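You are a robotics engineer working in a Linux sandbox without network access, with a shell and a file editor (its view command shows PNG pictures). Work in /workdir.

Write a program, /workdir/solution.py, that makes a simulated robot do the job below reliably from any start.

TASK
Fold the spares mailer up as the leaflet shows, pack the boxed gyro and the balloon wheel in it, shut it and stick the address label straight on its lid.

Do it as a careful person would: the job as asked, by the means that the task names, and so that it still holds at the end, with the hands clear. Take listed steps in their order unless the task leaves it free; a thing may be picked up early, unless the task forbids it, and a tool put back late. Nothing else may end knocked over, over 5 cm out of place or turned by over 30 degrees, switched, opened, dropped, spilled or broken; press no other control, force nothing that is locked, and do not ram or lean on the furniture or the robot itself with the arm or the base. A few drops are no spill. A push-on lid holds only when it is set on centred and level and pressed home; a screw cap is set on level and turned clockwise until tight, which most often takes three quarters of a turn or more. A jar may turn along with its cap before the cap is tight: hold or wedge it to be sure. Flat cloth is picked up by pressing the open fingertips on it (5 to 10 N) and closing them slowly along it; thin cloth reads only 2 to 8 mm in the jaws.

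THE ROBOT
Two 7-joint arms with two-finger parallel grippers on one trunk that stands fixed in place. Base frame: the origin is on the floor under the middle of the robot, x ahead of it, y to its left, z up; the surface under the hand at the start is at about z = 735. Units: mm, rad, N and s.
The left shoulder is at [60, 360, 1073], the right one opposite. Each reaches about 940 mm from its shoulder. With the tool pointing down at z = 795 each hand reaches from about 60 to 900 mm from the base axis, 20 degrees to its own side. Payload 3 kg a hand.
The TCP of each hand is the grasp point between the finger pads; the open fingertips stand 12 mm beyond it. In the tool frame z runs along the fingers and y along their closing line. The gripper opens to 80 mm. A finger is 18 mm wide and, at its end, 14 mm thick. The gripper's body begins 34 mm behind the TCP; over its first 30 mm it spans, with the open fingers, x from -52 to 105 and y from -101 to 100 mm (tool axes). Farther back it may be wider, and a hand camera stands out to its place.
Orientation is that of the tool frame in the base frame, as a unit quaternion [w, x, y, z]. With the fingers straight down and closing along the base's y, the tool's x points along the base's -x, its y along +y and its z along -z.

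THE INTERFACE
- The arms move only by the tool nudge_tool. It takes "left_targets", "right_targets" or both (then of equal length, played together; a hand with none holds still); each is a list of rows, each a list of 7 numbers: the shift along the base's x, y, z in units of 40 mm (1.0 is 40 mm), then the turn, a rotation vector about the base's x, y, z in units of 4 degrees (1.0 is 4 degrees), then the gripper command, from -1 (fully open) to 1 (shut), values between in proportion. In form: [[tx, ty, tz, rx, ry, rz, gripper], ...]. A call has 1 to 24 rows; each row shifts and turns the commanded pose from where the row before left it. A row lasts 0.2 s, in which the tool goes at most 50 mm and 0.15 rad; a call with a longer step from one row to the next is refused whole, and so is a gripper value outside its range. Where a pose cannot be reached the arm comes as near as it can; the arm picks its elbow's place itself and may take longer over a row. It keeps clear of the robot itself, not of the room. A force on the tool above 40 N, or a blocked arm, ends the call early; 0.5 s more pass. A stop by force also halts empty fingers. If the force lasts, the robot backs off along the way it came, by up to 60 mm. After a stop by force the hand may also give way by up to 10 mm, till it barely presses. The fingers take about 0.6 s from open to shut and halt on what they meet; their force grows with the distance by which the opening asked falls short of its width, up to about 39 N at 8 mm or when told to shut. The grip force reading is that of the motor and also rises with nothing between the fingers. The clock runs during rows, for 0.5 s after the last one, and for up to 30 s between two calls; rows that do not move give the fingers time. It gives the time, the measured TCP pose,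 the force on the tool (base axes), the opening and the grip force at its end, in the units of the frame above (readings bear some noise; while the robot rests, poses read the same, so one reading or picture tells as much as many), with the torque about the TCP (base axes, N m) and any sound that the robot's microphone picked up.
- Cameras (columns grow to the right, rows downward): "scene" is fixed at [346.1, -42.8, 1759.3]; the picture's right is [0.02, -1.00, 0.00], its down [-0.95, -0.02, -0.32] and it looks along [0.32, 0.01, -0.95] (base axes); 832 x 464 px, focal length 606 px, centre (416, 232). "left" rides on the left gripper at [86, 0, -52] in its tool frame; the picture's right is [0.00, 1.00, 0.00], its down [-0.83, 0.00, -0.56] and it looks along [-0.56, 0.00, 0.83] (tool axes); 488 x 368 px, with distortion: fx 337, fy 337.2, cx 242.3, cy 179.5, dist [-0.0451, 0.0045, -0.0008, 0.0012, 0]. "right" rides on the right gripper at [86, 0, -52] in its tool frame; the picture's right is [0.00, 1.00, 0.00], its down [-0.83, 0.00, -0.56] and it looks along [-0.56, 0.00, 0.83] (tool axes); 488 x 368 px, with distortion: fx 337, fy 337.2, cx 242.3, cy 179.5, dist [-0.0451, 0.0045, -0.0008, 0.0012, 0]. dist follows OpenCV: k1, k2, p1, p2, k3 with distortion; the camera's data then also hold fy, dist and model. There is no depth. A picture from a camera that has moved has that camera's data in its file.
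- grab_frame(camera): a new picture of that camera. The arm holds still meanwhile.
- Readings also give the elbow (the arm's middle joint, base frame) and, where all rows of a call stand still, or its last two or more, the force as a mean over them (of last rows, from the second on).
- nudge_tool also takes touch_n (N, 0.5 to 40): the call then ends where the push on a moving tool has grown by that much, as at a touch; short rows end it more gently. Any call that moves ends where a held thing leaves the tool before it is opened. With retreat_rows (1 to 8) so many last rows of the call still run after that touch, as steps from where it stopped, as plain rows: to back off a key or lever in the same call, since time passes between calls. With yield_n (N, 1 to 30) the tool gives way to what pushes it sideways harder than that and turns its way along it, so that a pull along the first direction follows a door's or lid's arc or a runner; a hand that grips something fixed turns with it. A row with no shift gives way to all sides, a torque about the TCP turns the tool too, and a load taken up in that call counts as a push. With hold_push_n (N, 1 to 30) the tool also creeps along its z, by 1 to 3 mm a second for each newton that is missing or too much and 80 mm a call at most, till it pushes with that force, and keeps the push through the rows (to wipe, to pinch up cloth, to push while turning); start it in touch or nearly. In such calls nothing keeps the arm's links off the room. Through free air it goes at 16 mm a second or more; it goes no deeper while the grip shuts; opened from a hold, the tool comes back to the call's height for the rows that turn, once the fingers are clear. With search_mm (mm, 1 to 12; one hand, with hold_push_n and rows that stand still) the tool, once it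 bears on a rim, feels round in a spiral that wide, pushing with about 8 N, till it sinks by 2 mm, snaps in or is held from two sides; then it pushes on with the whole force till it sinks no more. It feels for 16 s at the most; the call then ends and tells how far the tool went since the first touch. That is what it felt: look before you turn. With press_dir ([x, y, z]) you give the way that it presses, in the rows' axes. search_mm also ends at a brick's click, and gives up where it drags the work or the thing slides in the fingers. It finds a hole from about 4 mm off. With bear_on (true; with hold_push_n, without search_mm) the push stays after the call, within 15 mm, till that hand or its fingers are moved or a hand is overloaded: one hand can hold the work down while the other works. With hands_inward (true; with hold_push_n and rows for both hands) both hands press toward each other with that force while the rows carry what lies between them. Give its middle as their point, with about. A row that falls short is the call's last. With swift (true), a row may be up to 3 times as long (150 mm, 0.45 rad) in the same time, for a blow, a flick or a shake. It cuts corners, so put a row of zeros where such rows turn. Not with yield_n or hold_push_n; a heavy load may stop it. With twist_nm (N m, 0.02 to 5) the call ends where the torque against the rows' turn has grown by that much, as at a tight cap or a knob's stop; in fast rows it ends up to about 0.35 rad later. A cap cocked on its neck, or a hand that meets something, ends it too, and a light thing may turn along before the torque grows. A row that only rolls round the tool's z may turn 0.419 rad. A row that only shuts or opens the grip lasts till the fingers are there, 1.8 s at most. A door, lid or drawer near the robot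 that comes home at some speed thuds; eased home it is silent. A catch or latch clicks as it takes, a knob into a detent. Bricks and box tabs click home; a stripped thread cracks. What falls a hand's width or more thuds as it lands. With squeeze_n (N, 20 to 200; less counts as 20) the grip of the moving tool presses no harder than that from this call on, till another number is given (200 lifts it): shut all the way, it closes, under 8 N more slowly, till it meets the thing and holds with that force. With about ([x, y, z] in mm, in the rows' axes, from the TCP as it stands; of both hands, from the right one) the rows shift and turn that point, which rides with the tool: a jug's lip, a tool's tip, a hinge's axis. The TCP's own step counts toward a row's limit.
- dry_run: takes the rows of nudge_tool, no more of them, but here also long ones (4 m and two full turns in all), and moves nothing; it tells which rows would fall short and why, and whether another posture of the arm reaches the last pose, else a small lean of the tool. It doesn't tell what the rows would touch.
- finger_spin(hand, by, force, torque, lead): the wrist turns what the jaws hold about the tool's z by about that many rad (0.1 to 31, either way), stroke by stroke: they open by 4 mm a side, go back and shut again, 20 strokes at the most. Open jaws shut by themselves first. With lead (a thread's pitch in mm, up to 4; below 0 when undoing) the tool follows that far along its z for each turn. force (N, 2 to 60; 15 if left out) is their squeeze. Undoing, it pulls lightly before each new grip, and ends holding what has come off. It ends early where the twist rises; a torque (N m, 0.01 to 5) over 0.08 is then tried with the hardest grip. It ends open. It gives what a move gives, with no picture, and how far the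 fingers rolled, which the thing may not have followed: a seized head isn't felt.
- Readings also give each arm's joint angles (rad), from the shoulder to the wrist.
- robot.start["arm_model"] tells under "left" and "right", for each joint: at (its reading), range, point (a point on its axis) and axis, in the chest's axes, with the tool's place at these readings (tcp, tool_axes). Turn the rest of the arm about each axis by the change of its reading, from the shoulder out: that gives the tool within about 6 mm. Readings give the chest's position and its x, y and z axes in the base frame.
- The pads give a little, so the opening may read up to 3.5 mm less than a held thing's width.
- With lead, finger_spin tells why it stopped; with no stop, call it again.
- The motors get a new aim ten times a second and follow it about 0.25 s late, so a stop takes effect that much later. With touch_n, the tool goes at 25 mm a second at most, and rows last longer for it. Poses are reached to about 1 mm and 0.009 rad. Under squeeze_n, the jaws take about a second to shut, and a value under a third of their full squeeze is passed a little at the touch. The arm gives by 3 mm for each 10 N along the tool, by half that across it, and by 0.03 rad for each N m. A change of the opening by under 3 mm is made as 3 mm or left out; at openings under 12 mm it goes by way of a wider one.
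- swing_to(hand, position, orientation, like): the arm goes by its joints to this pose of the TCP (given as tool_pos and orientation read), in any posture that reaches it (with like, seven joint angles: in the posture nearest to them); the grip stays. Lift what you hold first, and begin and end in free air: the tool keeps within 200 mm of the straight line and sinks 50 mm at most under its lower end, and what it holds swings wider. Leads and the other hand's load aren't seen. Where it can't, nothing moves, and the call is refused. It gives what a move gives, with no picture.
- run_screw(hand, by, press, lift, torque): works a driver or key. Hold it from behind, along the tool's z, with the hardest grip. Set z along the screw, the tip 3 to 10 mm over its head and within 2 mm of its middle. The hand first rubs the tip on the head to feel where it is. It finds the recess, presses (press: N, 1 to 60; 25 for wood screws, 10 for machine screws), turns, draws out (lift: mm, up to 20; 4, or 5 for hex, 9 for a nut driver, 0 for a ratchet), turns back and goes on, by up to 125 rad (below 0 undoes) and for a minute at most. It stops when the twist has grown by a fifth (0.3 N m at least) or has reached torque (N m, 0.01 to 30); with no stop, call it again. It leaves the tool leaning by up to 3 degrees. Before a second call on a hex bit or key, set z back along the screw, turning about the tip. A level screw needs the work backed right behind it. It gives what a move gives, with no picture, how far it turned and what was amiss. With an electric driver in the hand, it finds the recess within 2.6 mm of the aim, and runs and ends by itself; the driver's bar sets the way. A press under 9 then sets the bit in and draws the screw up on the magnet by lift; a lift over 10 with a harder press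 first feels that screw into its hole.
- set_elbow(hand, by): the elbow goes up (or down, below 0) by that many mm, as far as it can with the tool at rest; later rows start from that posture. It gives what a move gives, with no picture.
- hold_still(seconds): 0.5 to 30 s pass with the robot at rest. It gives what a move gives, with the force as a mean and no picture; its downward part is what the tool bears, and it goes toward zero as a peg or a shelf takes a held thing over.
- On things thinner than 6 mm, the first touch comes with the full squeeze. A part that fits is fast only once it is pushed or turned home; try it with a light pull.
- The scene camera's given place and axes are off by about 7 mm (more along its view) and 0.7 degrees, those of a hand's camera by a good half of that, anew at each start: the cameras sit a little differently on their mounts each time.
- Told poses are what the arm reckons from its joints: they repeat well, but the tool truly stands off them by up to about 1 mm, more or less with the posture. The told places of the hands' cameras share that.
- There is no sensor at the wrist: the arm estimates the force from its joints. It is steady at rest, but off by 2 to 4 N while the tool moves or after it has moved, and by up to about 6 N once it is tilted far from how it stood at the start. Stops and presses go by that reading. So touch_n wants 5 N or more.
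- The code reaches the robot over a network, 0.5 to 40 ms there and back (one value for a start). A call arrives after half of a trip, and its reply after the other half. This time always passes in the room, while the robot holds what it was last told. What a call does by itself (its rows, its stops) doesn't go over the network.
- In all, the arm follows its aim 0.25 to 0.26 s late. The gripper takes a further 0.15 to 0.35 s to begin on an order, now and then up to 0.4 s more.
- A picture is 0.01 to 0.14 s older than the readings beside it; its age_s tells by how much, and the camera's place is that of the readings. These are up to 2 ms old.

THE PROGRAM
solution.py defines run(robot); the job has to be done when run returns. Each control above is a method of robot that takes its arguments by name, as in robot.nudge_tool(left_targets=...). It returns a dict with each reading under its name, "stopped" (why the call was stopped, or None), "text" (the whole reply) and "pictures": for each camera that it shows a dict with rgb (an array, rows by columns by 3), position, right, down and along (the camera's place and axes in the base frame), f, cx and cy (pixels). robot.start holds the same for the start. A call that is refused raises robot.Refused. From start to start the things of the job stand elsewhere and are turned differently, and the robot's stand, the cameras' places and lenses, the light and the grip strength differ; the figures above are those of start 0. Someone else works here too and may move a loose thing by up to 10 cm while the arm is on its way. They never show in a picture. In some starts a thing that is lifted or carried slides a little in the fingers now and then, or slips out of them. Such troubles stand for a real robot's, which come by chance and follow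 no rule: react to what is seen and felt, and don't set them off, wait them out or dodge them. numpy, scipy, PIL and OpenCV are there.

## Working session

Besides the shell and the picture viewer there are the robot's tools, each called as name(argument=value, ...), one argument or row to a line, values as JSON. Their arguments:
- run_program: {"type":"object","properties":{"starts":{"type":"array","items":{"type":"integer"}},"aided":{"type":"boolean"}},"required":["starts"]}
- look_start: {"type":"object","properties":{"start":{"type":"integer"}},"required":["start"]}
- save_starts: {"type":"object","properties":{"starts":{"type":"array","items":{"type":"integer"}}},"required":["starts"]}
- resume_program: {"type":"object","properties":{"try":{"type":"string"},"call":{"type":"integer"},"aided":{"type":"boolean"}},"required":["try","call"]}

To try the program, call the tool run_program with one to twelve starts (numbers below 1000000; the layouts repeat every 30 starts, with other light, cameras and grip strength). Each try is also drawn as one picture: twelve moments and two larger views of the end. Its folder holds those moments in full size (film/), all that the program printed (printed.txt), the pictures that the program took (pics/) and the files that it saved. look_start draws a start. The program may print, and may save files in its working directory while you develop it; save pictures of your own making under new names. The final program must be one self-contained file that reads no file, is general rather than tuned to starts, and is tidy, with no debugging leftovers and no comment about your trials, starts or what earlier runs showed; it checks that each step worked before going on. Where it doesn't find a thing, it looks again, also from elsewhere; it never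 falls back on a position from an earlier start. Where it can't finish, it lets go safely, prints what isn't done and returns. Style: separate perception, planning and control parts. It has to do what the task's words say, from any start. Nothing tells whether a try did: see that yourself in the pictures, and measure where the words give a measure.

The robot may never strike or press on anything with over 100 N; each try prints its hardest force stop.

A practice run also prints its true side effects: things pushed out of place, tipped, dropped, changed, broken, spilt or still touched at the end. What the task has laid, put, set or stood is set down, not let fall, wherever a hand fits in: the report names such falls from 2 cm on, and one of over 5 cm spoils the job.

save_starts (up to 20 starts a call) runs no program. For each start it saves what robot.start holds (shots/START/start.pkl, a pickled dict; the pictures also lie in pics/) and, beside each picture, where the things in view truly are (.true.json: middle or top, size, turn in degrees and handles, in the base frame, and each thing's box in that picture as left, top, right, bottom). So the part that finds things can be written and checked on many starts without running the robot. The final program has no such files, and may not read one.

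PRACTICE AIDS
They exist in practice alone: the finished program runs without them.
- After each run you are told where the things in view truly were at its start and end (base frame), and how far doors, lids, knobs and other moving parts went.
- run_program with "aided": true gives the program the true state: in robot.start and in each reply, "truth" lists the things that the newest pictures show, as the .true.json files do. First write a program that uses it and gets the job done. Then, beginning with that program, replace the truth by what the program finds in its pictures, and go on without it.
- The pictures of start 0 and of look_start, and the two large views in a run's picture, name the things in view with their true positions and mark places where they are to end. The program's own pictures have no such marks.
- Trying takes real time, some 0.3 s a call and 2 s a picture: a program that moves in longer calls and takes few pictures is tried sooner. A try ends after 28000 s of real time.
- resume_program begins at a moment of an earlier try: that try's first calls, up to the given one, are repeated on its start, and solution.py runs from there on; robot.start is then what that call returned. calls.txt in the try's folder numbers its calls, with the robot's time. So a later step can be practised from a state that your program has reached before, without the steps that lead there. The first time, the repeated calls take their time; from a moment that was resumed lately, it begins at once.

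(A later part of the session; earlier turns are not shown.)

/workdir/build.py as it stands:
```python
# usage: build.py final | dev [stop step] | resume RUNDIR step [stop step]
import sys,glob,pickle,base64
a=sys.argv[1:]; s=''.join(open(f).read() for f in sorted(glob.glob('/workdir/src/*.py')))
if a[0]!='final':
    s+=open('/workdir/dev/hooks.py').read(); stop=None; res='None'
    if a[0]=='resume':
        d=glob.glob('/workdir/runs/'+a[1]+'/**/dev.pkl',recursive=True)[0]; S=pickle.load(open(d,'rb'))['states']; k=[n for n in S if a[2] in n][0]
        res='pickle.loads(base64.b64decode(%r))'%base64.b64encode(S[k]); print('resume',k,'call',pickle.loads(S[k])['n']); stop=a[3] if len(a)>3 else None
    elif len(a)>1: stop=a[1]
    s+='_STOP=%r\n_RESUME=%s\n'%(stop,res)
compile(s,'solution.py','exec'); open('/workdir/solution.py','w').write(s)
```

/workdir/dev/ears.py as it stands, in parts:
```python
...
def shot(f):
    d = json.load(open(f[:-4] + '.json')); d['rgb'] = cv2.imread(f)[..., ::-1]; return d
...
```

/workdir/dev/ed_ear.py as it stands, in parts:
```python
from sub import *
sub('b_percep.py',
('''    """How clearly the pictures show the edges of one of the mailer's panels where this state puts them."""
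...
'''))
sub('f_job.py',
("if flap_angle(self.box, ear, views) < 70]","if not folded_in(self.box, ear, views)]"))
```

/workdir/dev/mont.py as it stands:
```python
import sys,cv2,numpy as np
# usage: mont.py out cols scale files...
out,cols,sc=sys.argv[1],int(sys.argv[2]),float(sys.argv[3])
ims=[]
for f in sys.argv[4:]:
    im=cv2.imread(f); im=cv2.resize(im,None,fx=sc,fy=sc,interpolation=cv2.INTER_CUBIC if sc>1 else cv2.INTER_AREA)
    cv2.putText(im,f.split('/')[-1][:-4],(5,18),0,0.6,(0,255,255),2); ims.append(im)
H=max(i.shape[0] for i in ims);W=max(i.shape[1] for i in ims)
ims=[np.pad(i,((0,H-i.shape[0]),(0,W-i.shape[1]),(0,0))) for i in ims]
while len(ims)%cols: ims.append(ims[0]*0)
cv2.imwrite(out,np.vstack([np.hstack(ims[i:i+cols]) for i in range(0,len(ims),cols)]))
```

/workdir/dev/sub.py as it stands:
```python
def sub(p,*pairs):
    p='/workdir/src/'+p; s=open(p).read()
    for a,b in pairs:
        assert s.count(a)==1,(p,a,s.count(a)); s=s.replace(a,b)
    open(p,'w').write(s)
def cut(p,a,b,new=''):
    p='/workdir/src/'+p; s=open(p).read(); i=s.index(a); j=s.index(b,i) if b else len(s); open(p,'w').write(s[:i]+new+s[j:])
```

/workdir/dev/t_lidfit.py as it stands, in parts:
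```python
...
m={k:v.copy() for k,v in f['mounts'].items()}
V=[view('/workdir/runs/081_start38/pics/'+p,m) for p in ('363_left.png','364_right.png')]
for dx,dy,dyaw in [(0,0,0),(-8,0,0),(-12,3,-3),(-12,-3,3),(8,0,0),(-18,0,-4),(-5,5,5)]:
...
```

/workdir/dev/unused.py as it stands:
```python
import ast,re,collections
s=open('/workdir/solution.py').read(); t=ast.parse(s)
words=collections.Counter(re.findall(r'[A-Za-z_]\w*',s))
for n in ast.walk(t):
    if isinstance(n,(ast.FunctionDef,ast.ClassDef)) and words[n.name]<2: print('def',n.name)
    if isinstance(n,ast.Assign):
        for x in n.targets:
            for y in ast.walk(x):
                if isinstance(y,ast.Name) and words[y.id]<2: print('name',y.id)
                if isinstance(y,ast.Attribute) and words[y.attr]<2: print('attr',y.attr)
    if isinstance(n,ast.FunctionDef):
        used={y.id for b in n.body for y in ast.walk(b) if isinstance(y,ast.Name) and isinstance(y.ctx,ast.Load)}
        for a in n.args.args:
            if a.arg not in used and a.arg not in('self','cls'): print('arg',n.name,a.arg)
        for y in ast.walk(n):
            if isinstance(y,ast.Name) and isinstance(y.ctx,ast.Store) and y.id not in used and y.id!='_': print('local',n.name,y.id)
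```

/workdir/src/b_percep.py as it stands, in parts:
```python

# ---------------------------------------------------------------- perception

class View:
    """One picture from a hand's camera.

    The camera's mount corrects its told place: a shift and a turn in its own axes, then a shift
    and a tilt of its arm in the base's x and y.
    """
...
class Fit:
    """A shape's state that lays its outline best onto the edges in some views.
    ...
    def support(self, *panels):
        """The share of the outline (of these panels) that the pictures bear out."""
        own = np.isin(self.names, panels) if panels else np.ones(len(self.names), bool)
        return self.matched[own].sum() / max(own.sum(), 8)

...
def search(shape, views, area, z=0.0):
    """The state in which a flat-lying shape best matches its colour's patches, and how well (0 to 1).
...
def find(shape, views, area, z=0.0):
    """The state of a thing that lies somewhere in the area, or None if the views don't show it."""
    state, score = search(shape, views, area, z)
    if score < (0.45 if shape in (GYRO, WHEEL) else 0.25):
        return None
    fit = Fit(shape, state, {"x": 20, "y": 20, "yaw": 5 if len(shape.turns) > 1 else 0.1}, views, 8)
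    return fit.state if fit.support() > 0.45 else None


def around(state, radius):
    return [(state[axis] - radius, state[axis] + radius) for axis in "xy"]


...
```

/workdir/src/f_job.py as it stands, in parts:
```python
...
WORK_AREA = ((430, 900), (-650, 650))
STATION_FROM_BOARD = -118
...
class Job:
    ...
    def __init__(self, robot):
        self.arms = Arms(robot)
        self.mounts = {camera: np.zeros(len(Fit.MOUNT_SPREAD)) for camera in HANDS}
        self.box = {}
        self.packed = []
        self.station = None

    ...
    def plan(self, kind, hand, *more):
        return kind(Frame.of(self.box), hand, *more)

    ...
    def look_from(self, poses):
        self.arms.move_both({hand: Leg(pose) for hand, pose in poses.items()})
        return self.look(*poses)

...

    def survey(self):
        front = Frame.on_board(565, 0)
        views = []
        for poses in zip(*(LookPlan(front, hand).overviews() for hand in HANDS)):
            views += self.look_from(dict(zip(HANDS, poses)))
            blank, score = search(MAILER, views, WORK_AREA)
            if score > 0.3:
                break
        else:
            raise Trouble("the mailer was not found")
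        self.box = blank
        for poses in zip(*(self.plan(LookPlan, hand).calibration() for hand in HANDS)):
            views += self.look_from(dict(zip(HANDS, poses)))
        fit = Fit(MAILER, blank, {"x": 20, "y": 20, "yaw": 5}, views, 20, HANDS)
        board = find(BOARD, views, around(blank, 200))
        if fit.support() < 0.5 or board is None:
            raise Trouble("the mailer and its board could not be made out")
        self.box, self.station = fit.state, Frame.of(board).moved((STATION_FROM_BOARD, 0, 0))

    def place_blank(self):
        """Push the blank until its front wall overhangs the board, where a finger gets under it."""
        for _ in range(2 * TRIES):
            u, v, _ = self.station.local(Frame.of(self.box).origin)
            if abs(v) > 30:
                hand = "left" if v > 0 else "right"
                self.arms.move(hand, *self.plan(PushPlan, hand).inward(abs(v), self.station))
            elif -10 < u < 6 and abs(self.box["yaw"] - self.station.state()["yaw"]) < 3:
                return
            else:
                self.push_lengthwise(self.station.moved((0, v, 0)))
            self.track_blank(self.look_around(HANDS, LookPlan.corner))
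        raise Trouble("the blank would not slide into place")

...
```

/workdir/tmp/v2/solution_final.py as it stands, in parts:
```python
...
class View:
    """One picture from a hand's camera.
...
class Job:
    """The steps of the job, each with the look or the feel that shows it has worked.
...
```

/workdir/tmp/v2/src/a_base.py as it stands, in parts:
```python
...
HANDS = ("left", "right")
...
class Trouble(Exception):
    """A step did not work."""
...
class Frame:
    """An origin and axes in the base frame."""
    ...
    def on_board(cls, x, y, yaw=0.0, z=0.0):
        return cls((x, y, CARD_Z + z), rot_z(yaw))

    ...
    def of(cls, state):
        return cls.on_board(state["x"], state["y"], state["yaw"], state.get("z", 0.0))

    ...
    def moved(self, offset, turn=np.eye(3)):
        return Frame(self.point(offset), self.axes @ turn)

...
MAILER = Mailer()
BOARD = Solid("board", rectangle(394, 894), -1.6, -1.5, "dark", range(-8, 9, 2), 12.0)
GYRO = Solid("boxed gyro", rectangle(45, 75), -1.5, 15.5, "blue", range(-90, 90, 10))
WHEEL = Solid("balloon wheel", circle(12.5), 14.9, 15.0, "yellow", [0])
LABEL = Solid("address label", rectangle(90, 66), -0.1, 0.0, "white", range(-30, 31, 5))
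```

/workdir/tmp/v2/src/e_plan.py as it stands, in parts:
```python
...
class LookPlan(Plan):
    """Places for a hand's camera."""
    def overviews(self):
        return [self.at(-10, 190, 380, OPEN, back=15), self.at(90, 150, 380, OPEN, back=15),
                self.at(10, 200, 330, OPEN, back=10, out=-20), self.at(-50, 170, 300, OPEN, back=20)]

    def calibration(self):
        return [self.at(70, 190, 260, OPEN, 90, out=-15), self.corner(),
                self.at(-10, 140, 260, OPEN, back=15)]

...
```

```bash
cd /workdir && python3 - <<'EOF'
import glob,re
for f in sorted(sum([glob.glob(f'/workdir/runs/{p}_*/log.txt') for p in ('078','079','080','083')],[])):
    L=open(f).read().split('\n'); last=''
    for i,l in enumerate(L):
        if re.match(r'\d+ t',l): last=l.split()[2]
        m=re.match(r'\s+FIT (boxed gyro|address label|board) \[(.*?)\] err (.*) sup ([\d.]+) n(\d+)',l)
        if m and float(m[4])<0.58: print(f.split('/')[-2],last,m[1],m[2],m[3],m[4],m[5],L[i+1].strip()[-18:])
        m=re.match(r'\s+FIND (address label|balloon wheel|boxed gyro) \[(.*?)\] score ([\d.]+) ?(none)?',l)
        if m and 0.15<float(m[3])<0.55: print('   ',f.split('/')[-2],last,m[1],m[2],m[3],m[4])
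EOF
```

```text
    078_start17 peel_label:14 address label 343 0.48 None
    078_start18 peel_label:14 address label 340 0.29 None
    078_start20 pack:9 balloon wheel 237 0.36 none
    078_start20 pack:9 balloon wheel 237, 240 0.39 none
    078_start20 peel_label:14 address label 337 0.41 None
    078_start21 peel_label:14 address label 342 0.42 None
    078_start23 peel_label:14 address label 343 0.48 None
    078_start24 pack:9 boxed gyro 230 0.25 none
    078_start24 pack:9 balloon wheel 252 0.32 none
    078_start24 pack:9 balloon wheel 252, 255 0.36 none
079_start0 peel_label:14 address label 345 [1.4 0.  1.3] 0.51 59 l [345] score 0.53
    079_start0 peel_label:14 address label 345 0.53 None
079_start11 survey:12 board 3, 4, 7, 8, 11, 12, 15, 16 None 0.55 688 15, 16] score 0.50
079_start11 pack:20 boxed gyro 248 [-3.   2.1  0.2] 0.46 68 o [248] score 0.76
    079_start11 peel_label:14 address label 346 0.41 None
079_start12 survey:12 board 3, 4, 7, 8, 11, 12, 15, 16 None 0.53 687 15, 16] score 0.49
079_start12 pack:20 boxed gyro 238 [-1.2  1.5 -0.4] 0.51 68 o [238] score 0.76
    079_start12 peel_label:14 address label 338 0.54 None
079_start13 pack:20 boxed gyro 237 [-3.   2.1 -0.9] 0.47 68 o [237] score 0.73
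    079_start25 peel_label:14 address label 338 0.42 None
    079_start26 peel_label:14 address label 346 0.39 None
079_start27 pack:20 boxed gyro 242 [-1.6  0.3  0.4] 0.44 68 2] score 0.76 none
079_start27 pack:20 boxed gyro 245 [0.2 1.7 0.3] 0.49 68 o [245] score 0.80
    079_start27 peel_label:14 address label 342 0.42 None
079_start29 pack:20 boxed gyro 250 [-2.7  1.5 -0.2] 0.51 68 o [250] score 0.75
    079_start29 pack:9 balloon wheel 253 0.32 none
    079_start29 pack:9 balloon wheel 253, 256 0.34 none
    079_start29 peel_label:14 address label 354 0.46 None
    079_start4 peel_label:14 address label 353 0.34 None
079_start6 pack:20 boxed gyro 250 [-2.6  0.2  0.2] 0.54 68 o [250] score 0.75
    079_start6 peel_label:14 address label 350 0.39 None
079_start7 survey:12 board 3, 4, 7, 8, 11, 12, 15, 16 None 0.51 640 15, 16] score 0.43
079_start7 pack:9 boxed gyro 243 [-1.1  1.6 -1. ] 0.55 55 o [243] score 0.61
079_start7 pack:20 boxed gyro 254 [ 0.2  1.1 -1. ] 0.47 68 o [254] score 0.74
079_start7 peel_label:14 address label 351 [ 0.5 -0.2  1.3] 0.57 60 l [351] score 0.32
    079_start7 peel_label:14 address label 351 0.32 None
080_start31 pack:9 boxed gyro 238 [ 2.2  2.2 -1.1] 0.47 68 o [238] score 0.69
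080_start31 pack:20 boxed gyro 249 [-2.5  2.6  0. ] 0.56 68 o [249] score 0.78
    080_start31 pack:20 balloon wheel 265 0.42 none
    080_start31 pack:20 balloon wheel 268 0.33 none
080_start32 pack:20 boxed gyro 248 [-0.6  2.4 -0.1] 0.50 68 o [248] score 0.76
080_start38 pack:20 boxed gyro 244 [-1.7  0.8 -1. ] 0.54 68 o [244] score 0.74
080_start44 pack:20 boxed gyro 245 [-1.8  1.1 -0.3] 0.50 68 o [245] score 0.74
    080_start49 peel_label:14 address label 363 0.44 None
    080_start58 peel_label:14 address label 345 0.46 None
    083_start105 pack:9 balloon wheel 256 0.34 none
    083_start105 pack:9 balloon wheel 256, 259 0.35 none
083_start135 pack:20 boxed gyro 249 [-2.  -0.4 -0.3] 0.54 68 o [249] score 0.77
    083_start135 pack:9 balloon wheel 252 0.50 None
```

```bash
cd /workdir && cat > dev/ed_ev.py <<'EOF'
from sub import *
sub('b_percep.py',
('''    state, score = search(shape, views, area, z)
    if score < (0.45 if shape in (GYRO, WHEEL) else 0.25):
        return None
''','''    least_score, least_support = LEAST_EVIDENCE[shape]
    state, score = search(shape, views, area, z)
    if score < least_score:
        return None
'''),
("    return fit.state if fit.support() > 0.45 else None","    return fit.state if fit.support() > least_support else None"),
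('''# ---------------------------------------------------------------- perception

''','''# ---------------------------------------------------------------- perception

# How much of a thing's colour and how much of its outline must show for it to count as found.
LEAST_EVIDENCE = {BOARD: (0.25, 0.3), GYRO: (0.45, 0.25), WHEEL: (0.45, 0.45), LABEL: (0.18, 0.35)}


'''))
cut('f_job.py','    def survey(self):','    def place_blank(self):','''    def survey(self):
        front = Frame.on_board(565, 0)
        for poses in zip(*(LookPlan(front, hand).overviews() for hand in HANDS)):
            self.mounts = {camera: np.zeros(len(Fit.MOUNT_SPREAD)) for camera in HANDS}
            views = self.look_from(dict(zip(HANDS, poses)))
            self.box, score = search(MAILER, views, WORK_AREA)
            if score > 0.3 and self.measure_blank(views):
                return
        raise Trouble("the mailer and its board were not found")

    def measure_blank(self, views):
        """Closer looks tell where the blank and its board lie and how the cameras sit, or that it is not there."""
        for poses in zip(*(self.plan(LookPlan, hand).calibration() for hand in HANDS)):
            views = views + self.look_from(dict(zip(HANDS, poses)))
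        fit = Fit(MAILER, self.box, {"x": 20, "y": 20, "yaw": 5}, views, 20, HANDS)
        board = find(BOARD, views, around(self.box, 200))
        if fit.support() < 0.5 or board is None:
            return False
        self.box, self.station = fit.state, Frame.of(board).moved((STATION_FROM_BOARD, 0, 0))
        return True

''')
sub('f_job.py',('''        self.mounts = {camera: np.zeros(len(Fit.MOUNT_SPREAD)) for camera in HANDS}
        self.box = {}''','''        self.mounts = {}
        self.box = {}'''))
EOF
cat dev/sub.py; (cd dev && python3 ed_ev.py); grep -n "def survey" -A28 src/f_job.py
for r in runs/090_start*; do echo -n "${r##*_} "; ls $r/pics/*.png | xargs -n1 basename | grep -v ^000 | sed 's/_left.png/l/;s/_right.png/r/' | awk '{n=$1+0; printf "%d%s ", n-p, substr($1,4); p=n}'; echo; done
```

```text
def sub(p,*pairs):
    p='/workdir/src/'+p; s=open(p).read()
    for a,b in pairs:
        assert s.count(a)==1,(p,a,s.count(a)); s=s.replace(a,b)
    open(p,'w').write(s)
def cut(p,a,b,new=''):
    p='/workdir/src/'+p; s=open(p).read(); i=s.index(a); j=s.index(b,i) if b else len(s); open(p,'w').write(s[:i]+new+s[j:])
95:    def survey(self):
96-        front = Frame.on_board(565, 0)
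97-        for poses in zip(*(LookPlan(front, hand).overviews() for hand in HANDS)):
98-            self.mounts = {camera: np.zeros(len(Fit.MOUNT_SPREAD)) for camera in HANDS}
99-            views = self.look_from(dict(zip(HANDS, poses)))
100-            self.box, score = search(MAILER, views, WORK_AREA)
101-            if score > 0.3 and self.measure_blank(views):
102-                return
103-        raise Trouble("the mailer and its board were not found")
104-
105-    def measure_blank(self, views):
106-        """Closer looks tell where the blank and its board lie and how the cameras sit, or that it is not there."""
107-        for poses in zip(*(self.plan(LookPlan, hand).calibration() for hand in HANDS)):
108-            views = views + self.look_from(dict(zip(HANDS, poses)))
109-        fit = Fit(MAILER, self.box, {"x": 20, "y": 20, "yaw": 5}, views, 20, HANDS)
110-        board = find(BOARD, views, around(self.box, 200))
111-        if fit.support() < 0.5 or board is None:
112-            return False
113-        self.box, self.station = fit.state, Frame.of(board).moved((STATION_FROM_BOARD, 0, 0))
114-        return True
115-
116-    def place_blank(self):
117-        """Push the blank until its front wall overhangs the board, where a finger gets under it."""
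118-        for _ in range(2 * TRIES):
119-            u, v, _ = self.station.local(Frame.of(self.box).origin)
120-            if abs(v) > 30:
121-                hand = "left" if v > 0 else "right"
122-                self.arms.move(hand, *self.plan(PushPlan, hand).inward(abs(v), self.station))
123-            elif -10 < u < 6 and abs(self.box["yaw"] - self.station.state()["yaw"]) < 3:
start112 3l 1r 4l 1r 3l 1r 4l 1r 12l 1r 5l 1r 10l 1r 24l 1r 22l 1r 31r 4r 26r 32r 17l 3l 25l 28l 13l 1r 3l 1r 3l 4l 11l 3l 4l 11l 5l 1r 40l 3l 21l 1r 3l 1r 6r 4r 5r 7r 4l 15l 16l 3l 1r 3l 1r 
start113 3l 1r 4l 1r 3l 1r 4l 1r 5l 1r 9l 1r 24l 1r 22l 1r 30r 3r 28r 14r 14r 
start114 3l 1r 4l 1r 3l 1r 4l 1r 5l 1r 9l 1r 22l 1r 23l 1r 29r 3r 27r 35r 15l 4l 25l 35l 13l 1r 3l 1r 4l 4l 12l 3l 3l 3l 4l 11l 5l 1r 40l 3l 23l 1r 3l 1r 6r 4r 4r 8r 4l 15l 15l 3l 1r 3l 1r 
start115 3l 1r 4l 1r 3l 1r 4l 1r 5l 1r 9l 1r 22l 1r 22l 1r 30r 3r 27r 34r 15l 4l 25l 38l 13l 1r 3l 1r 3l 5l 11l 4l 4l 10l 6l 1r 41l 3l 20l 1r 3l 1r 7r 4r 4r 7r 4l 15l 16l 3l 1r 3l 1r 
start116 3l 1r 4l 1r 3l 1r 4l 1r 5l 1r 9l 1r 22l 1r 21l 1r 29r 3r 27r 31r 16l 4l 25l 37l 14l 1r 3l 1r 3l 4l 11l 3l 4l 11l 5l 1r 41l 3l 21l 1r 3l 1r 6r 4r 5r 7r 4l 15l 16l 3l 1r 3l 1r 
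start117 3l 1r 4l 1r 3l 1r 4l 1r 5l 1r 9l 1r 23l 1r 22l 1r 30r 3r 27r 36r 17l 3l 25l 36l 13l 1r 3l 1r 3l 4l 11l 3l 4l 11l 5l 1r 40l 3l 21l 1r 4l 1r 6r 4r 4r 8r 4l 15l 15l 3l 1r 3l 1r 
start118 3l 1r 4l 1r 3l 1r 4l 1r 5l 1r 9l 1r 22l 1r 23l 1r 19l 1r 30r 4r 27r 37r 13l 3l 25l 40l 12l 1r 4l 1r 3l 4l 12l 3l 4l 11l 5l 1r 40l 3l 21l 1r 3l 1r 7r 4r 4r 7r 4l 15l 16l 3l 1r 3l 1r 
start119 3l 1r 4l 1r 3l 1r 4l 1r 5l 1r 9l 1r 22l 1r 23l 1r 29r 4r 26r 32r 15l 4l 25l 37l 13l 1r 3l 1r 3l 4l 11l 3l 3l 4l 5l 4l 12l 3l 3l 3l 4l 11l 5l 1r 40l 3l 23l 1r 3l 1r 7r 4r 4r 7r 5l 14l 16l 3l 1r 3l 1r 
start120 3l 1r 4l 1r 3l 1r 4l 1r 5l 1r 9l 1r 24l 1r 22l 1r 30r 3r 27r 30r 13l 3l 25l 36l 13l 1r 3l 1r 3l 4l 12l 3l 4l 11l 5l 1r 41l 3l 21l 1r 3l 1r 6r 4r 5r 7r 4l 15l 16l 3l 1r 3l 1r 
start121 3l 1r 4l 1r 3l 1r 4l 1r 5l 1r 10l 1r 24l 1r 21l 1r 34r 3r 27r 34r 15l 4l 25l 30l 13l 1r 3l 1r 3l 5l 11l 3l 5l 10l 6l 1r 40l 3l 21l 1r 3l 1r 7r 4r 4r 7r 5l 14l 16l 3l 1r 3l 1r 
start122 3l 1r 4l 1r 3l 1r 4l 1r 5l 1r 9l 1r 22l 1r 22l 1r 30r 3r 28r 33r 16l 4l 25l 34l 14l 1r 3l 1r 4l 4l 4l 4l 12l 3l 5l 10l 5l 1r 41l 3l 21l 1r 3l 1r 6r 5r 4r 7r 4l 15l 16l 3l 1r 3l 1r 
start123 3l 1r 4l 1r 3l 1r 4l 1r 5l 1r 9l 1r 23l 1r 21l 1r 32r 3r 27r 30r 13l 3l 26l 33l 12l 1r 4l 1r 3l 4l 12l 3l 4l 11l 5l 1r 41l 3l 25l 1r 3l 1r 7r 4r 4r 7r 4l 15l 16l 3l 1r 3l 1r 
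```

```bash
cd /workdir && python3 build.py final && python3 dev/unused.py; awk 'length>120' solution.py | wc -l; F=$(ls runs/090_start119/pics/*_left.png | awk -F/ '$4>"270" && $4<"350"' ); echo $F | wc -w; python3 dev/mont.py tmp/m.png 5 0.6 $(echo $F | tr ' ' '\n' | head -20)
```

```text
def run
0
16
```

View /workdir/tmp/m.png

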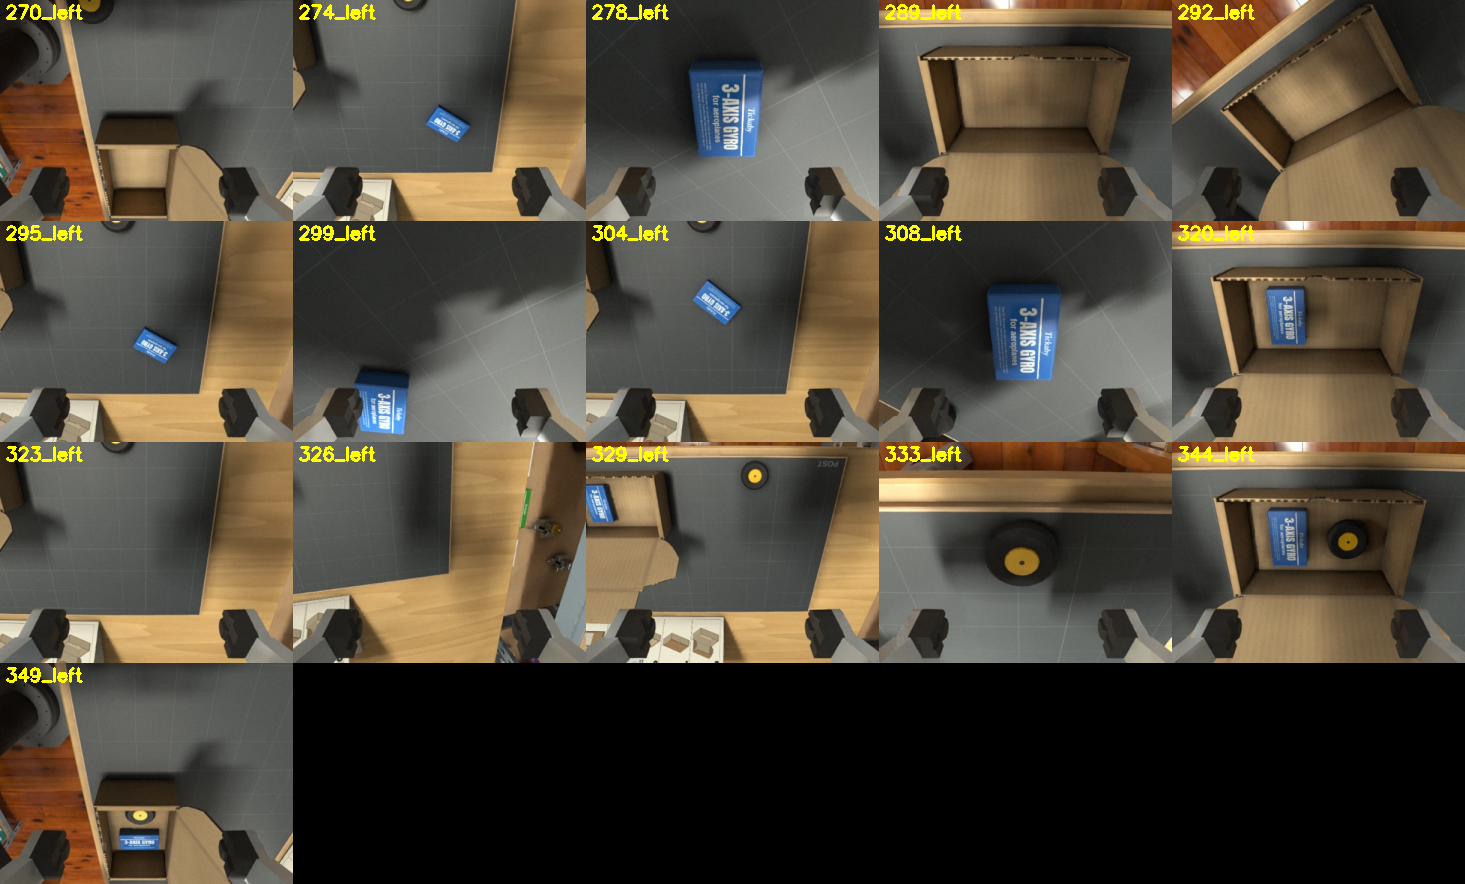

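```bash
cd /workdir; sed -n '/^class LabelPlan/,$p' src/e_plan.py; ls tmp | grep -i -E "leaf|lf"
```

```text
class LabelPlan(Plan):
    """Peeling the label off its feeder (in the label's frame) and laying it on the lid (in the box's).

    held tells how the label has slid and turned between the fingers, which the hand makes up for.
    """

    PLACE = 20
    LID_TOP = 60
    LAID = 58
    OVER_LID = (-10, PLACE, 150)
    HELD_TRUE = {"along": 0.0, "across": 0.0, "turn": 0.0, "droop": 6.0}

    def __init__(self, frame, hand, held=HELD_TRUE):
        super().__init__(frame, hand)
        self.held = held

    def tips(self, u, v, z):
        """The frame between the fingertips, with x along the label and z across its face."""
        slanted = self.frame.moved((u, self.side * v, z), rot_y(45) @ rot_z(-self.held["turn"]))
        return slanted.moved((-self.held["along"], -self.held["across"], 0))

    def _pinch(self, u, v, z, opening):
        return Plan(self.tips(u, v, z), self.hand).at(0, 0, 0, opening, 90, -90)

    def hover(self):
        return Leg(self.at(-20, 20, 200, 40, 90))

    def approach(self):
        return Leg(self.at(-60, 30, 190, 40, 90, -15), self._pinch(-85, 0, 130, 40),
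                   self._pinch(-65, 0, LABEL_Z + 4, 40))

    def reach(self):
        return Leg(self._pinch(-45, 0, LABEL_Z + 5, 40), self._pinch(-27, 0, LABEL_Z + 7, 40), step=8)

    def grasp(self):
        return Leg(self._pinch(-27, 0, LABEL_Z + 12, SHUT))

    def peel(self):
        arc = [self._pinch(s - 21 - (s + 10) * cos(52), 0, LABEL_Z + (s + 10) * sin(52), SHUT)
               for s in (15, 30, 45, 60, 72)]
        return [Leg(*arc, step=4), Leg(self._pinch(-20, 0, 170, SHUT), step=10)]

    def over_lid(self):
        return Leg(self._pinch(*self.OVER_LID, SHUT), step=20)

    def _laying(self, laid, opening=SHUT):
        free = HeldLabel.OVERHANG - laid
        return self._pinch(45 - laid - free * cos(47), self.PLACE, self.LID_TOP + free * sin(47), opening)

    def lay(self):
        return [Leg(self._pinch(-4, self.PLACE, self.LID_TOP + 70, SHUT), step=20),
                Leg(self._pinch(-4, self.PLACE, self.LID_TOP + 59, SHUT), step=3),
                Leg(*map(self._laying, (10, 20, 30, 40, 50, self.LAID)), step=3)]

    def release(self):
        end = self._laying(self.LAID, 12)
        return [Leg(self.shifted(end, 4, 0, 4)),
                Leg(self.shifted(end, -3, 0, 3), self.shifted(end, -22, 0, 3), step=2),
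                Leg(self.shifted(end, -40, 0, 8), step=3), Leg(self.at(-60, 50, 130, 12, 90, -30), step=13)]

    def withdraw(self):
        return Leg(self.at(-30, 150, 190, OPEN, 90, -15), self.at(0, 230, 220, OPEN, 90))

    def _on_label(self, depth):
        spot = Plan(self.frame.moved((21, 12 - self.PLACE, self.LID_TOP), rot_z(-45)), self.hand)
        return spot.at(0, -0.3 * depth, -depth, SHUT, 90, out=45, point=(9, 0, 12))

    def hold_down(self):
        spot = self._on_label(0)
        return [Leg(self.shifted(spot, 50, 60, 90), self.shifted(spot, 15, 15, 25), self._on_label(-6), step=25),
                Leg(self._on_label(7), step=GENTLE)]

    def lift_off(self):
        spot = self._on_label(0)
        return Leg(self.shifted(spot, 15, 15, 25), self.shifted(spot, 30, 150, 100), step=25)

    def dab(self, u):
        """Both fingertips press one stretch of the label on; the frame is the laid label's."""
        def tips(height):
            return self.at(u, 0, self.LID_TOP + height, 30)
        return [Leg(tips(15), tips(3), step=15), Leg(tips(-5), step=GENTLE), Leg(tips(15), step=10)]
```

View /workdir/runs/090_start119/film.png

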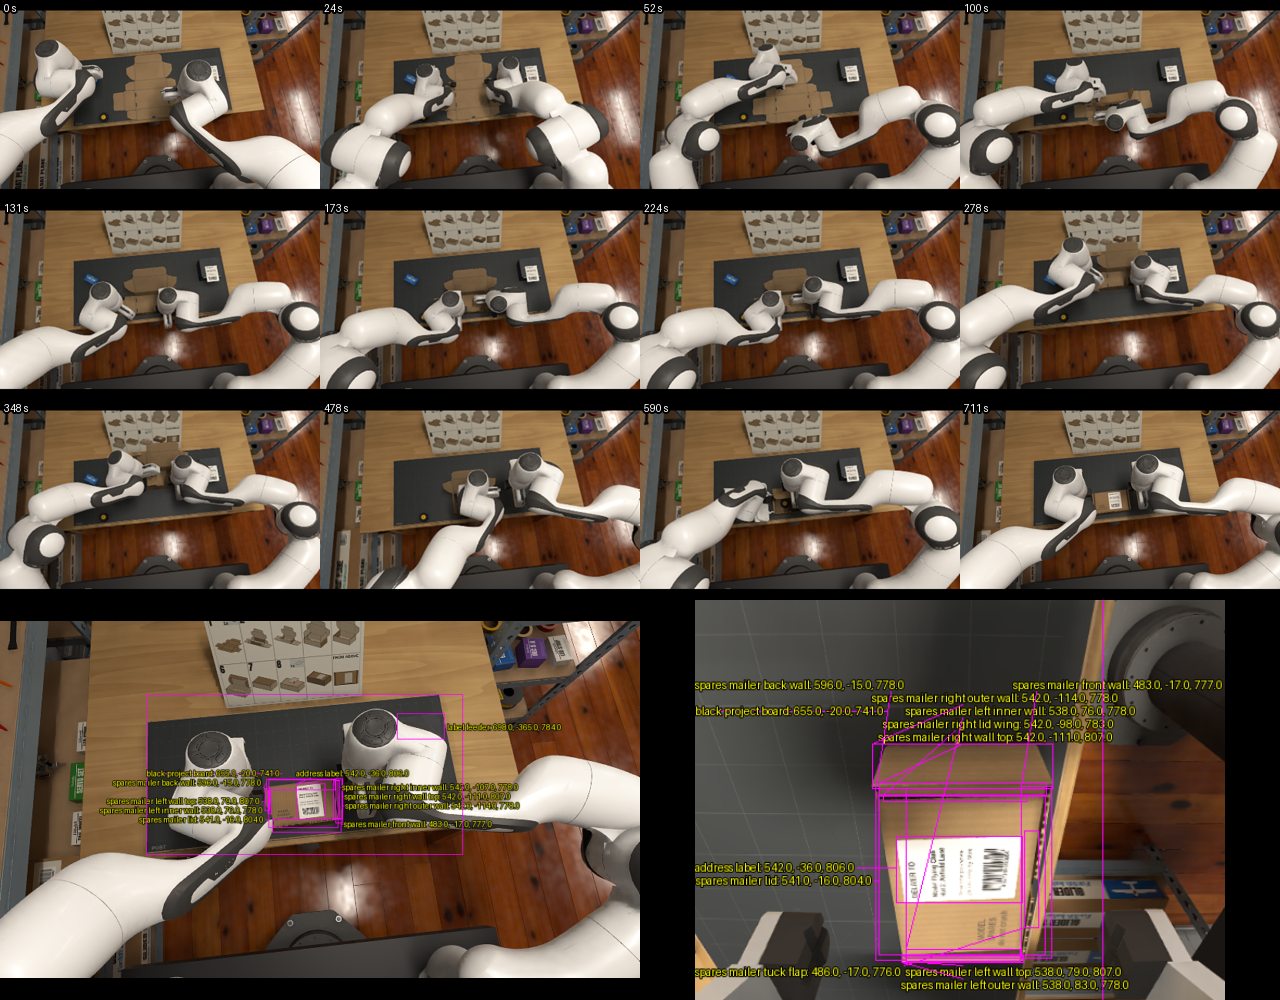

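```bash
cd /workdir && python3 - <<'EOF'
p='src/e_plan.py'
s=open(p).read()
old="""    held tells how the label has slid and turned between the fingers, which the hand makes up for.
"""
new="""    The leaflet shows it PLACE mm to the right of the lid's middle. held tells how the label has slid
    and turned between the fingers, which the hand makes up for.
"""
assert old in s
open(p,'w').write(s.replace(old,new))
EOF
python3 build.py final && python3 dev/unused.py; awk 'length>120' solution.py | wc -l; mkdir -p tmp/v3 && cp -r src tmp/v3/ && cp solution.py tmp/v3/solution_final.py
python3 - <<'EOF'
import sys,glob,os
sys.path.insert(0,'/workdir/dev'); sys.path.insert(0,'/workdir')
from ears import shot
import solution as S
job=S.Job.__new__(S.Job)
q=[f for f in sorted(glob.glob('/workdir/runs/090_start121/pics/*.png')) if '/000' not in f]
job.look_from=lambda poses:[S.View(h,shot(q.pop(0)),job.mounts) for h in poses]
job.survey(); print(job.box,job.station.state(),job.mounts)
EOF
```

```text
def run
0
{'x': np.float64(572.5989471797764), 'y': np.float64(-71.10827112444132), 'z': 0.0, 'yaw': np.float64(12.563802928044218)} {'x': np.float64(532.5759273477216), 'y': np.float64(-55.49527277624106), 'yaw': -0.632427019725034} {'left': array([-3.41422731,  2.62843658, -0.45158887,  0.30754706, -0.05073197,
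        0.12819654,  0.18490461,  0.49525602,  0.32802216, -0.02633084]), 'right': array([-4.0362165 , -0.23031058, -4.54118452, -0.12586302,  0.20208901,
        0.0148408 , -0.18433398, -0.49323631, -0.17790642,  0.03743327])}
```

run_program(
  starts=[124,125,126,127,128,129,130,131,132,133,134,136],
)

```text
start 124: the program ran to its end; ended at 655 s after 403 calls; force stops 0; side effects: none; picture: runs/091_start124/film.png
truly, at the start (base frame, mm): spares mailer middle [572.0, -120.0, 748.0], turned -90.0 degrees; boxed gyro middle [691.0, 137.0, 755.0], turned -103.0 degrees; spares mailer inside top [576.0, -120.0, 750.0], turned -90.0 degrees; balloon wheel middle [607.0, 246.0, 755.0], turned -101.0 degrees; address label middle [658.0, -465.0, 822.0], turned -90.0 degrees; spares mailer left inner wall middle [572.0, 72.0, 748.0], turned to -0.0 degrees (shut 90.0, open 0.0); spares mailer left wall top middle [572.0, 40.0, 748.0], turned to -0.0 degrees (shut 90.0, open 0.0); spares mailer left outer wall middle [572.0, 8.0, 748.0], turned to 0.0 degrees (shut 90.0, open 0.0); spares mailer left front ear middle [488.0, 0.0, 748.0], turned to -0.0 degrees (shut 90.0, open 0.0); spares mailer left back ear middle [656.0, 0.0, 748.0], turned to 0.0 degrees (shut 90.0, open 0.0); label feeder middle [696.0, -465.0, 784.0], turned -90.0 degrees; spares mailer right inner wall middle [572.0, -312.0, 748.0], turned to -0.0 degrees (shut 90.0, open 0.0); spares mailer right wall top middle [572.0, -280.0, 748.0], turned to -0.0 degrees (shut 90.0, open 0.0); spares mailer left lid wing middle [742.0, -12.0, 748.0], turned to 0.0 degrees (shut 90.0, open 0.0); spares mailer right outer wall middle [572.0, -248.0, 748.0], turned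 to 0.0 degrees (shut 90.0, open 0.0); spares mailer right front ear middle [488.0, -240.0, 748.0], turned to -0.0 degrees (shut 90.0, open 0.0)
truly, at the end (base frame, mm): address label middle [539.0, -131.0, 806.0], turned -88.0 degrees; spares mailer left wall top middle [534.0, -14.0, 807.0], turned to 90.0 degrees (shut 90.0, open 0.0); spares mailer right wall top middle [541.0, -205.0, 807.0], turned to 88.9 degrees (shut 90.0, open 0.0); spares mailer left lid wing middle [536.0, -27.0, 783.0], turned to 103.3 degrees (shut 90.0, open 0.0); spares mailer left outer wall middle [534.0, -11.0, 778.0], turned to 89.5 degrees (shut 90.0, open 0.0); spares mailer right lid wing middle [541.0, -192.0, 783.0], turned to 101.6 degrees (shut 90.0, open 0.0); spares mailer left inner wall middle [535.0, -18.0, 778.0], turned to 89.3 degrees (shut 90.0, open 0.0); spares mailer right outer wall middle [541.0, -208.0, 778.0], turned to 89.5 degrees (shut 90.0, open 0.0); spares mailer right inner wall middle [541.0, -201.0, 778.0], turned to 90.3 degrees (shut 90.0, open 0.0); spares mailer lid middle [538.0, -110.0, 804.0], turned to 91.5 degrees (shut 90.0, open 0.0); spares mailer back wall middle [594.0, -108.0, 778.0], turned to 90.9 degrees (shut 90.0, open 0.0); spares mailer tuck flap middle [484.0, -111.0, 776.0], turned to 88.0 degrees (shut 90.0, open 0.0); spares mailer front wall middle [481.0, -111.0, 777.0], turned to 89.4 degrees (shut 90.0, open 0.0); black project board middle [655.0, -120.0, 741.0], turned -90.0 degrees; label feeder middle [696.0, -465.0, 784.0], turned -90.0 degrees
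truly, parts that move: spares mailer left inner wall turns from 90 (shut) to 0 (open) degrees: -0 at the start, -0 to 109.4 on the way, 89.3 at the end; spares mailer left wall top turns from 90 (shut) to 0 (open) degrees: -0 at the start, -0.1 to 98.8 on the way, 90 at the end; spares mailer left outer wall turns from 90 (shut) to 0 (open) degrees: 0 at the start, 0 to 90.5 on the way, 89.5 at the end; spares mailer left front ear turns from 90 (shut) to 0 (open) degrees: -0 at the start, -0 to 163.9 on the way, 89.8 at the end; spares mailer left back ear turns from 90 (shut) to 0 (open) degrees: 0 at the start, -58.8 to 158.7 on the way, 89.5 at the end; spares mailer right inner wall turns from 90 (shut) to 0 (open) degrees: -0 at the start, -0 to 134.1 on the way, 90.3 at the end; spares mailer right wall top turns from 90 (shut) to 0 (open) degrees: -0 at the start, -0.1 to 91.2 on the way, 88.9 at the end; spares mailer left lid wing turns from 90 (shut) to 0 (open) degrees: 0 at the start, 0 to 172 on the way, 103.3 at the end
The mailer is packed, shut and labelled.

start 125: the program ran to its end; ended at 674 s after 401 calls; force stops 0; side effects: none; picture: runs/091_start125/film.png
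truly, at the start (base frame, mm): spares mailer middle [569.0, 26.0, 748.0], turned -90.0 degrees; boxed gyro middle [691.0, 300.0, 755.0], turned 54.0 degrees; spares mailer inside top [573.0, 26.0, 750.0], turned -90.0 degrees; balloon wheel middle [541.0, 395.0, 755.0], turned -177.0 degrees; address label middle [653.0, -319.0, 822.0], turned -90.0 degrees; spares mailer right outer wall middle [568.0, -101.0, 748.0], turned to 0.0 degrees (shut 90.0, open 0.0); spares mailer right wall top middle [568.0, -133.0, 748.0], turned to -0.0 degrees (shut 90.0, open 0.0); spares mailer right back ear middle [652.0, -94.0, 748.0], turned to 0.0 degrees (shut 90.0, open 0.0); spares mailer right inner wall middle [568.0, -165.0, 748.0], turned to -0.0 degrees (shut 90.0, open 0.0); spares mailer left inner wall middle [570.0, 218.0, 748.0], turned to -0.0 degrees (shut 90.0, open 0.0); spares mailer right front ear middle [484.0, -93.0, 748.0], turned to -0.0 degrees (shut 90.0, open 0.0); spares mailer left wall top middle [569.0, 186.0, 748.0], turned to -0.0 degrees (shut 90.0, open 0.0); spares mailer back wall middle [654.0, 26.0, 748.0], turned to -0.0 degrees (shut 90.0, open 0.0); spares mailer right lid wing middle [739.0, -83.0, 748.0], turned to 0.0 degrees (shut 90.0, open 0.0); spares mailer left outer wall middle [569.0, 154.0, 748.0], turned to 0.0 degrees (shut 90.0, open 0.0); black project board middle [652.0, 26.0, 741.0], turned -90.0 degrees
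truly, at the end (base frame, mm): address label middle [539.0, 12.0, 806.0], turned -89.0 degrees; spares mailer left wall top middle [536.0, 125.0, 807.0], turned to 89.7 degrees (shut 90.0, open 0.0); spares mailer right wall top middle [541.0, -65.0, 807.0], turned to 88.9 degrees (shut 90.0, open 0.0); spares mailer left lid wing middle [537.0, 112.0, 783.0], turned to 103.3 degrees (shut 90.0, open 0.0); spares mailer left outer wall middle [536.0, 129.0, 778.0], turned to 89.5 degrees (shut 90.0, open 0.0); spares mailer right lid wing middle [541.0, -52.0, 783.0], turned to 101.6 degrees (shut 90.0, open 0.0); spares mailer left inner wall middle [536.0, 122.0, 778.0], turned to 89.6 degrees (shut 90.0, open 0.0); spares mailer right outer wall middle [541.0, -68.0, 778.0], turned to 89.5 degrees (shut 90.0, open 0.0); spares mailer right inner wall middle [540.0, -61.0, 778.0], turned to 90.4 degrees (shut 90.0, open 0.0); spares mailer lid middle [539.0, 30.0, 804.0], turned to 91.5 degrees (shut 90.0, open 0.0); spares mailer back wall middle [594.0, 32.0, 778.0], turned to 90.9 degrees (shut 90.0, open 0.0); spares mailer tuck flap middle [485.0, 29.0, 776.0], turned to 88.0 degrees (shut 90.0, open 0.0); spares mailer front wall middle [481.0, 29.0, 777.0], turned to 89.3 degrees (shut 90.0, open 0.0); black project board middle [652.0, 26.0, 741.0], turned -90.0 degrees; label feeder middle [696.0, -319.0, 784.0], turned -90.0 degrees
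truly, parts that move: spares mailer right outer wall turns from 90 (shut) to 0 (open) degrees: 0 at the start, 0 to 90.6 on the way, 89.5 at the end; spares mailer right wall top turns from 90 (shut) to 0 (open) degrees: -0 at the start, -0 to 91.1 on the way, 88.9 at the end; spares mailer right back ear turns from 90 (shut) to 0 (open) degrees: 0 at the start, -33.8 to 159.2 on the way, 89.5 at the end; spares mailer right inner wall turns from 90 (shut) to 0 (open) degrees: -0 at the start, -0 to 132.3 on the way, 90.4 at the end; spares mailer left inner wall turns from 90 (shut) to 0 (open) degrees: -0 at the start, -0 to 109.7 on the way, 89.6 at the end; spares mailer right front ear turns from 90 (shut) to 0 (open) degrees: -0 at the start, -0 to 163.8 on the way, 89.5 at the end; spares mailer left wall top turns from 90 (shut) to 0 (open) degrees: -0 at the start, -0 to 98.7 on the way, 89.7 at the end; spares mailer back wall turns from 90 (shut) to 0 (open) degrees: -0 at the start, -0 to 155.6 on the way, 90.9 at the end
The mailer is packed, shut and labelled.

start 126: the program ran to its end; ended at 668 s after 402 calls; force stops 0; side effects: none; picture: runs/091_start126/film.png
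truly, at the start (base frame, mm): spares mailer middle [572.0, -120.0, 748.0], turned -90.0 degrees; boxed gyro middle [692.0, 196.0, 755.0], turned 37.0 degrees; spares mailer inside top [576.0, -120.0, 750.0], turned -90.0 degrees; balloon wheel middle [517.0, 231.0, 755.0], turned -177.0 degrees; address label middle [658.0, -465.0, 822.0], turned -90.0 degrees; spares mailer right front ear middle [488.0, -240.0, 748.0], turned to -0.0 degrees (shut 90.0, open 0.0); spares mailer right wall top middle [572.0, -280.0, 748.0], turned to -0.0 degrees (shut 90.0, open 0.0); spares mailer right inner wall middle [572.0, -312.0, 748.0], turned to -0.0 degrees (shut 90.0, open 0.0); spares mailer right outer wall middle [572.0, -248.0, 748.0], turned to 0.0 degrees (shut 90.0, open 0.0); spares mailer right back ear middle [656.0, -240.0, 748.0], turned to 0.0 degrees (shut 90.0, open 0.0); spares mailer left inner wall middle [572.0, 72.0, 748.0], turned to -0.0 degrees (shut 90.0, open 0.0); spares mailer front wall middle [487.0, -120.0, 748.0], turned to 0.0 degrees (shut 90.0, open 0.0); spares mailer left wall top middle [572.0, 40.0, 748.0], turned to -0.0 degrees (shut 90.0, open 0.0); label feeder middle [696.0, -465.0, 784.0], turned -90.0 degrees; spares mailer back wall middle [658.0, -120.0, 748.0], turned to -0.0 degrees (shut 90.0, open 0.0); spares mailer left outer wall middle [572.0, 8.0, 748.0], turned to 0.0 degrees (shut 90.0, open 0.0)
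truly, at the end (base frame, mm): spares mailer middle [541.0, -112.0, 748.0], turned -88.0 degrees; address label middle [542.0, -135.0, 806.0], turned -87.0 degrees; spares mailer left wall top middle [537.0, -17.0, 807.0], turned to 90.1 degrees (shut 90.0, open 0.0); spares mailer right wall top middle [545.0, -207.0, 807.0], turned to 88.5 degrees (shut 90.0, open 0.0); spares mailer left lid wing middle [538.0, -30.0, 783.0], turned to 103.3 degrees (shut 90.0, open 0.0); spares mailer left outer wall middle [537.0, -14.0, 778.0], turned to 89.5 degrees (shut 90.0, open 0.0); spares mailer right lid wing middle [545.0, -195.0, 783.0], turned to 101.4 degrees (shut 90.0, open 0.0); spares mailer left inner wall middle [537.0, -21.0, 778.0], turned to 89.2 degrees (shut 90.0, open 0.0); spares mailer right outer wall middle [545.0, -211.0, 778.0], turned to 89.5 degrees (shut 90.0, open 0.0); spares mailer right inner wall middle [545.0, -203.0, 778.0], turned to 90.8 degrees (shut 90.0, open 0.0); spares mailer lid middle [542.0, -112.0, 804.0], turned to 91.5 degrees (shut 90.0, open 0.0); spares mailer front wall middle [484.0, -114.0, 777.0], turned to 89.4 degrees (shut 90.0, open 0.0); spares mailer tuck flap middle [487.0, -114.0, 776.0], turned to 88.0 degrees (shut 90.0, open 0.0); spares mailer back wall middle [597.0, -110.0, 778.0], turned to 90.9 degrees (shut 90.0, open 0.0); black project board middle [655.0, -120.0, 741.0], turned -90.0 degrees; label feeder middle [702.0, -465.0, 784.0], turned -90.0 degrees
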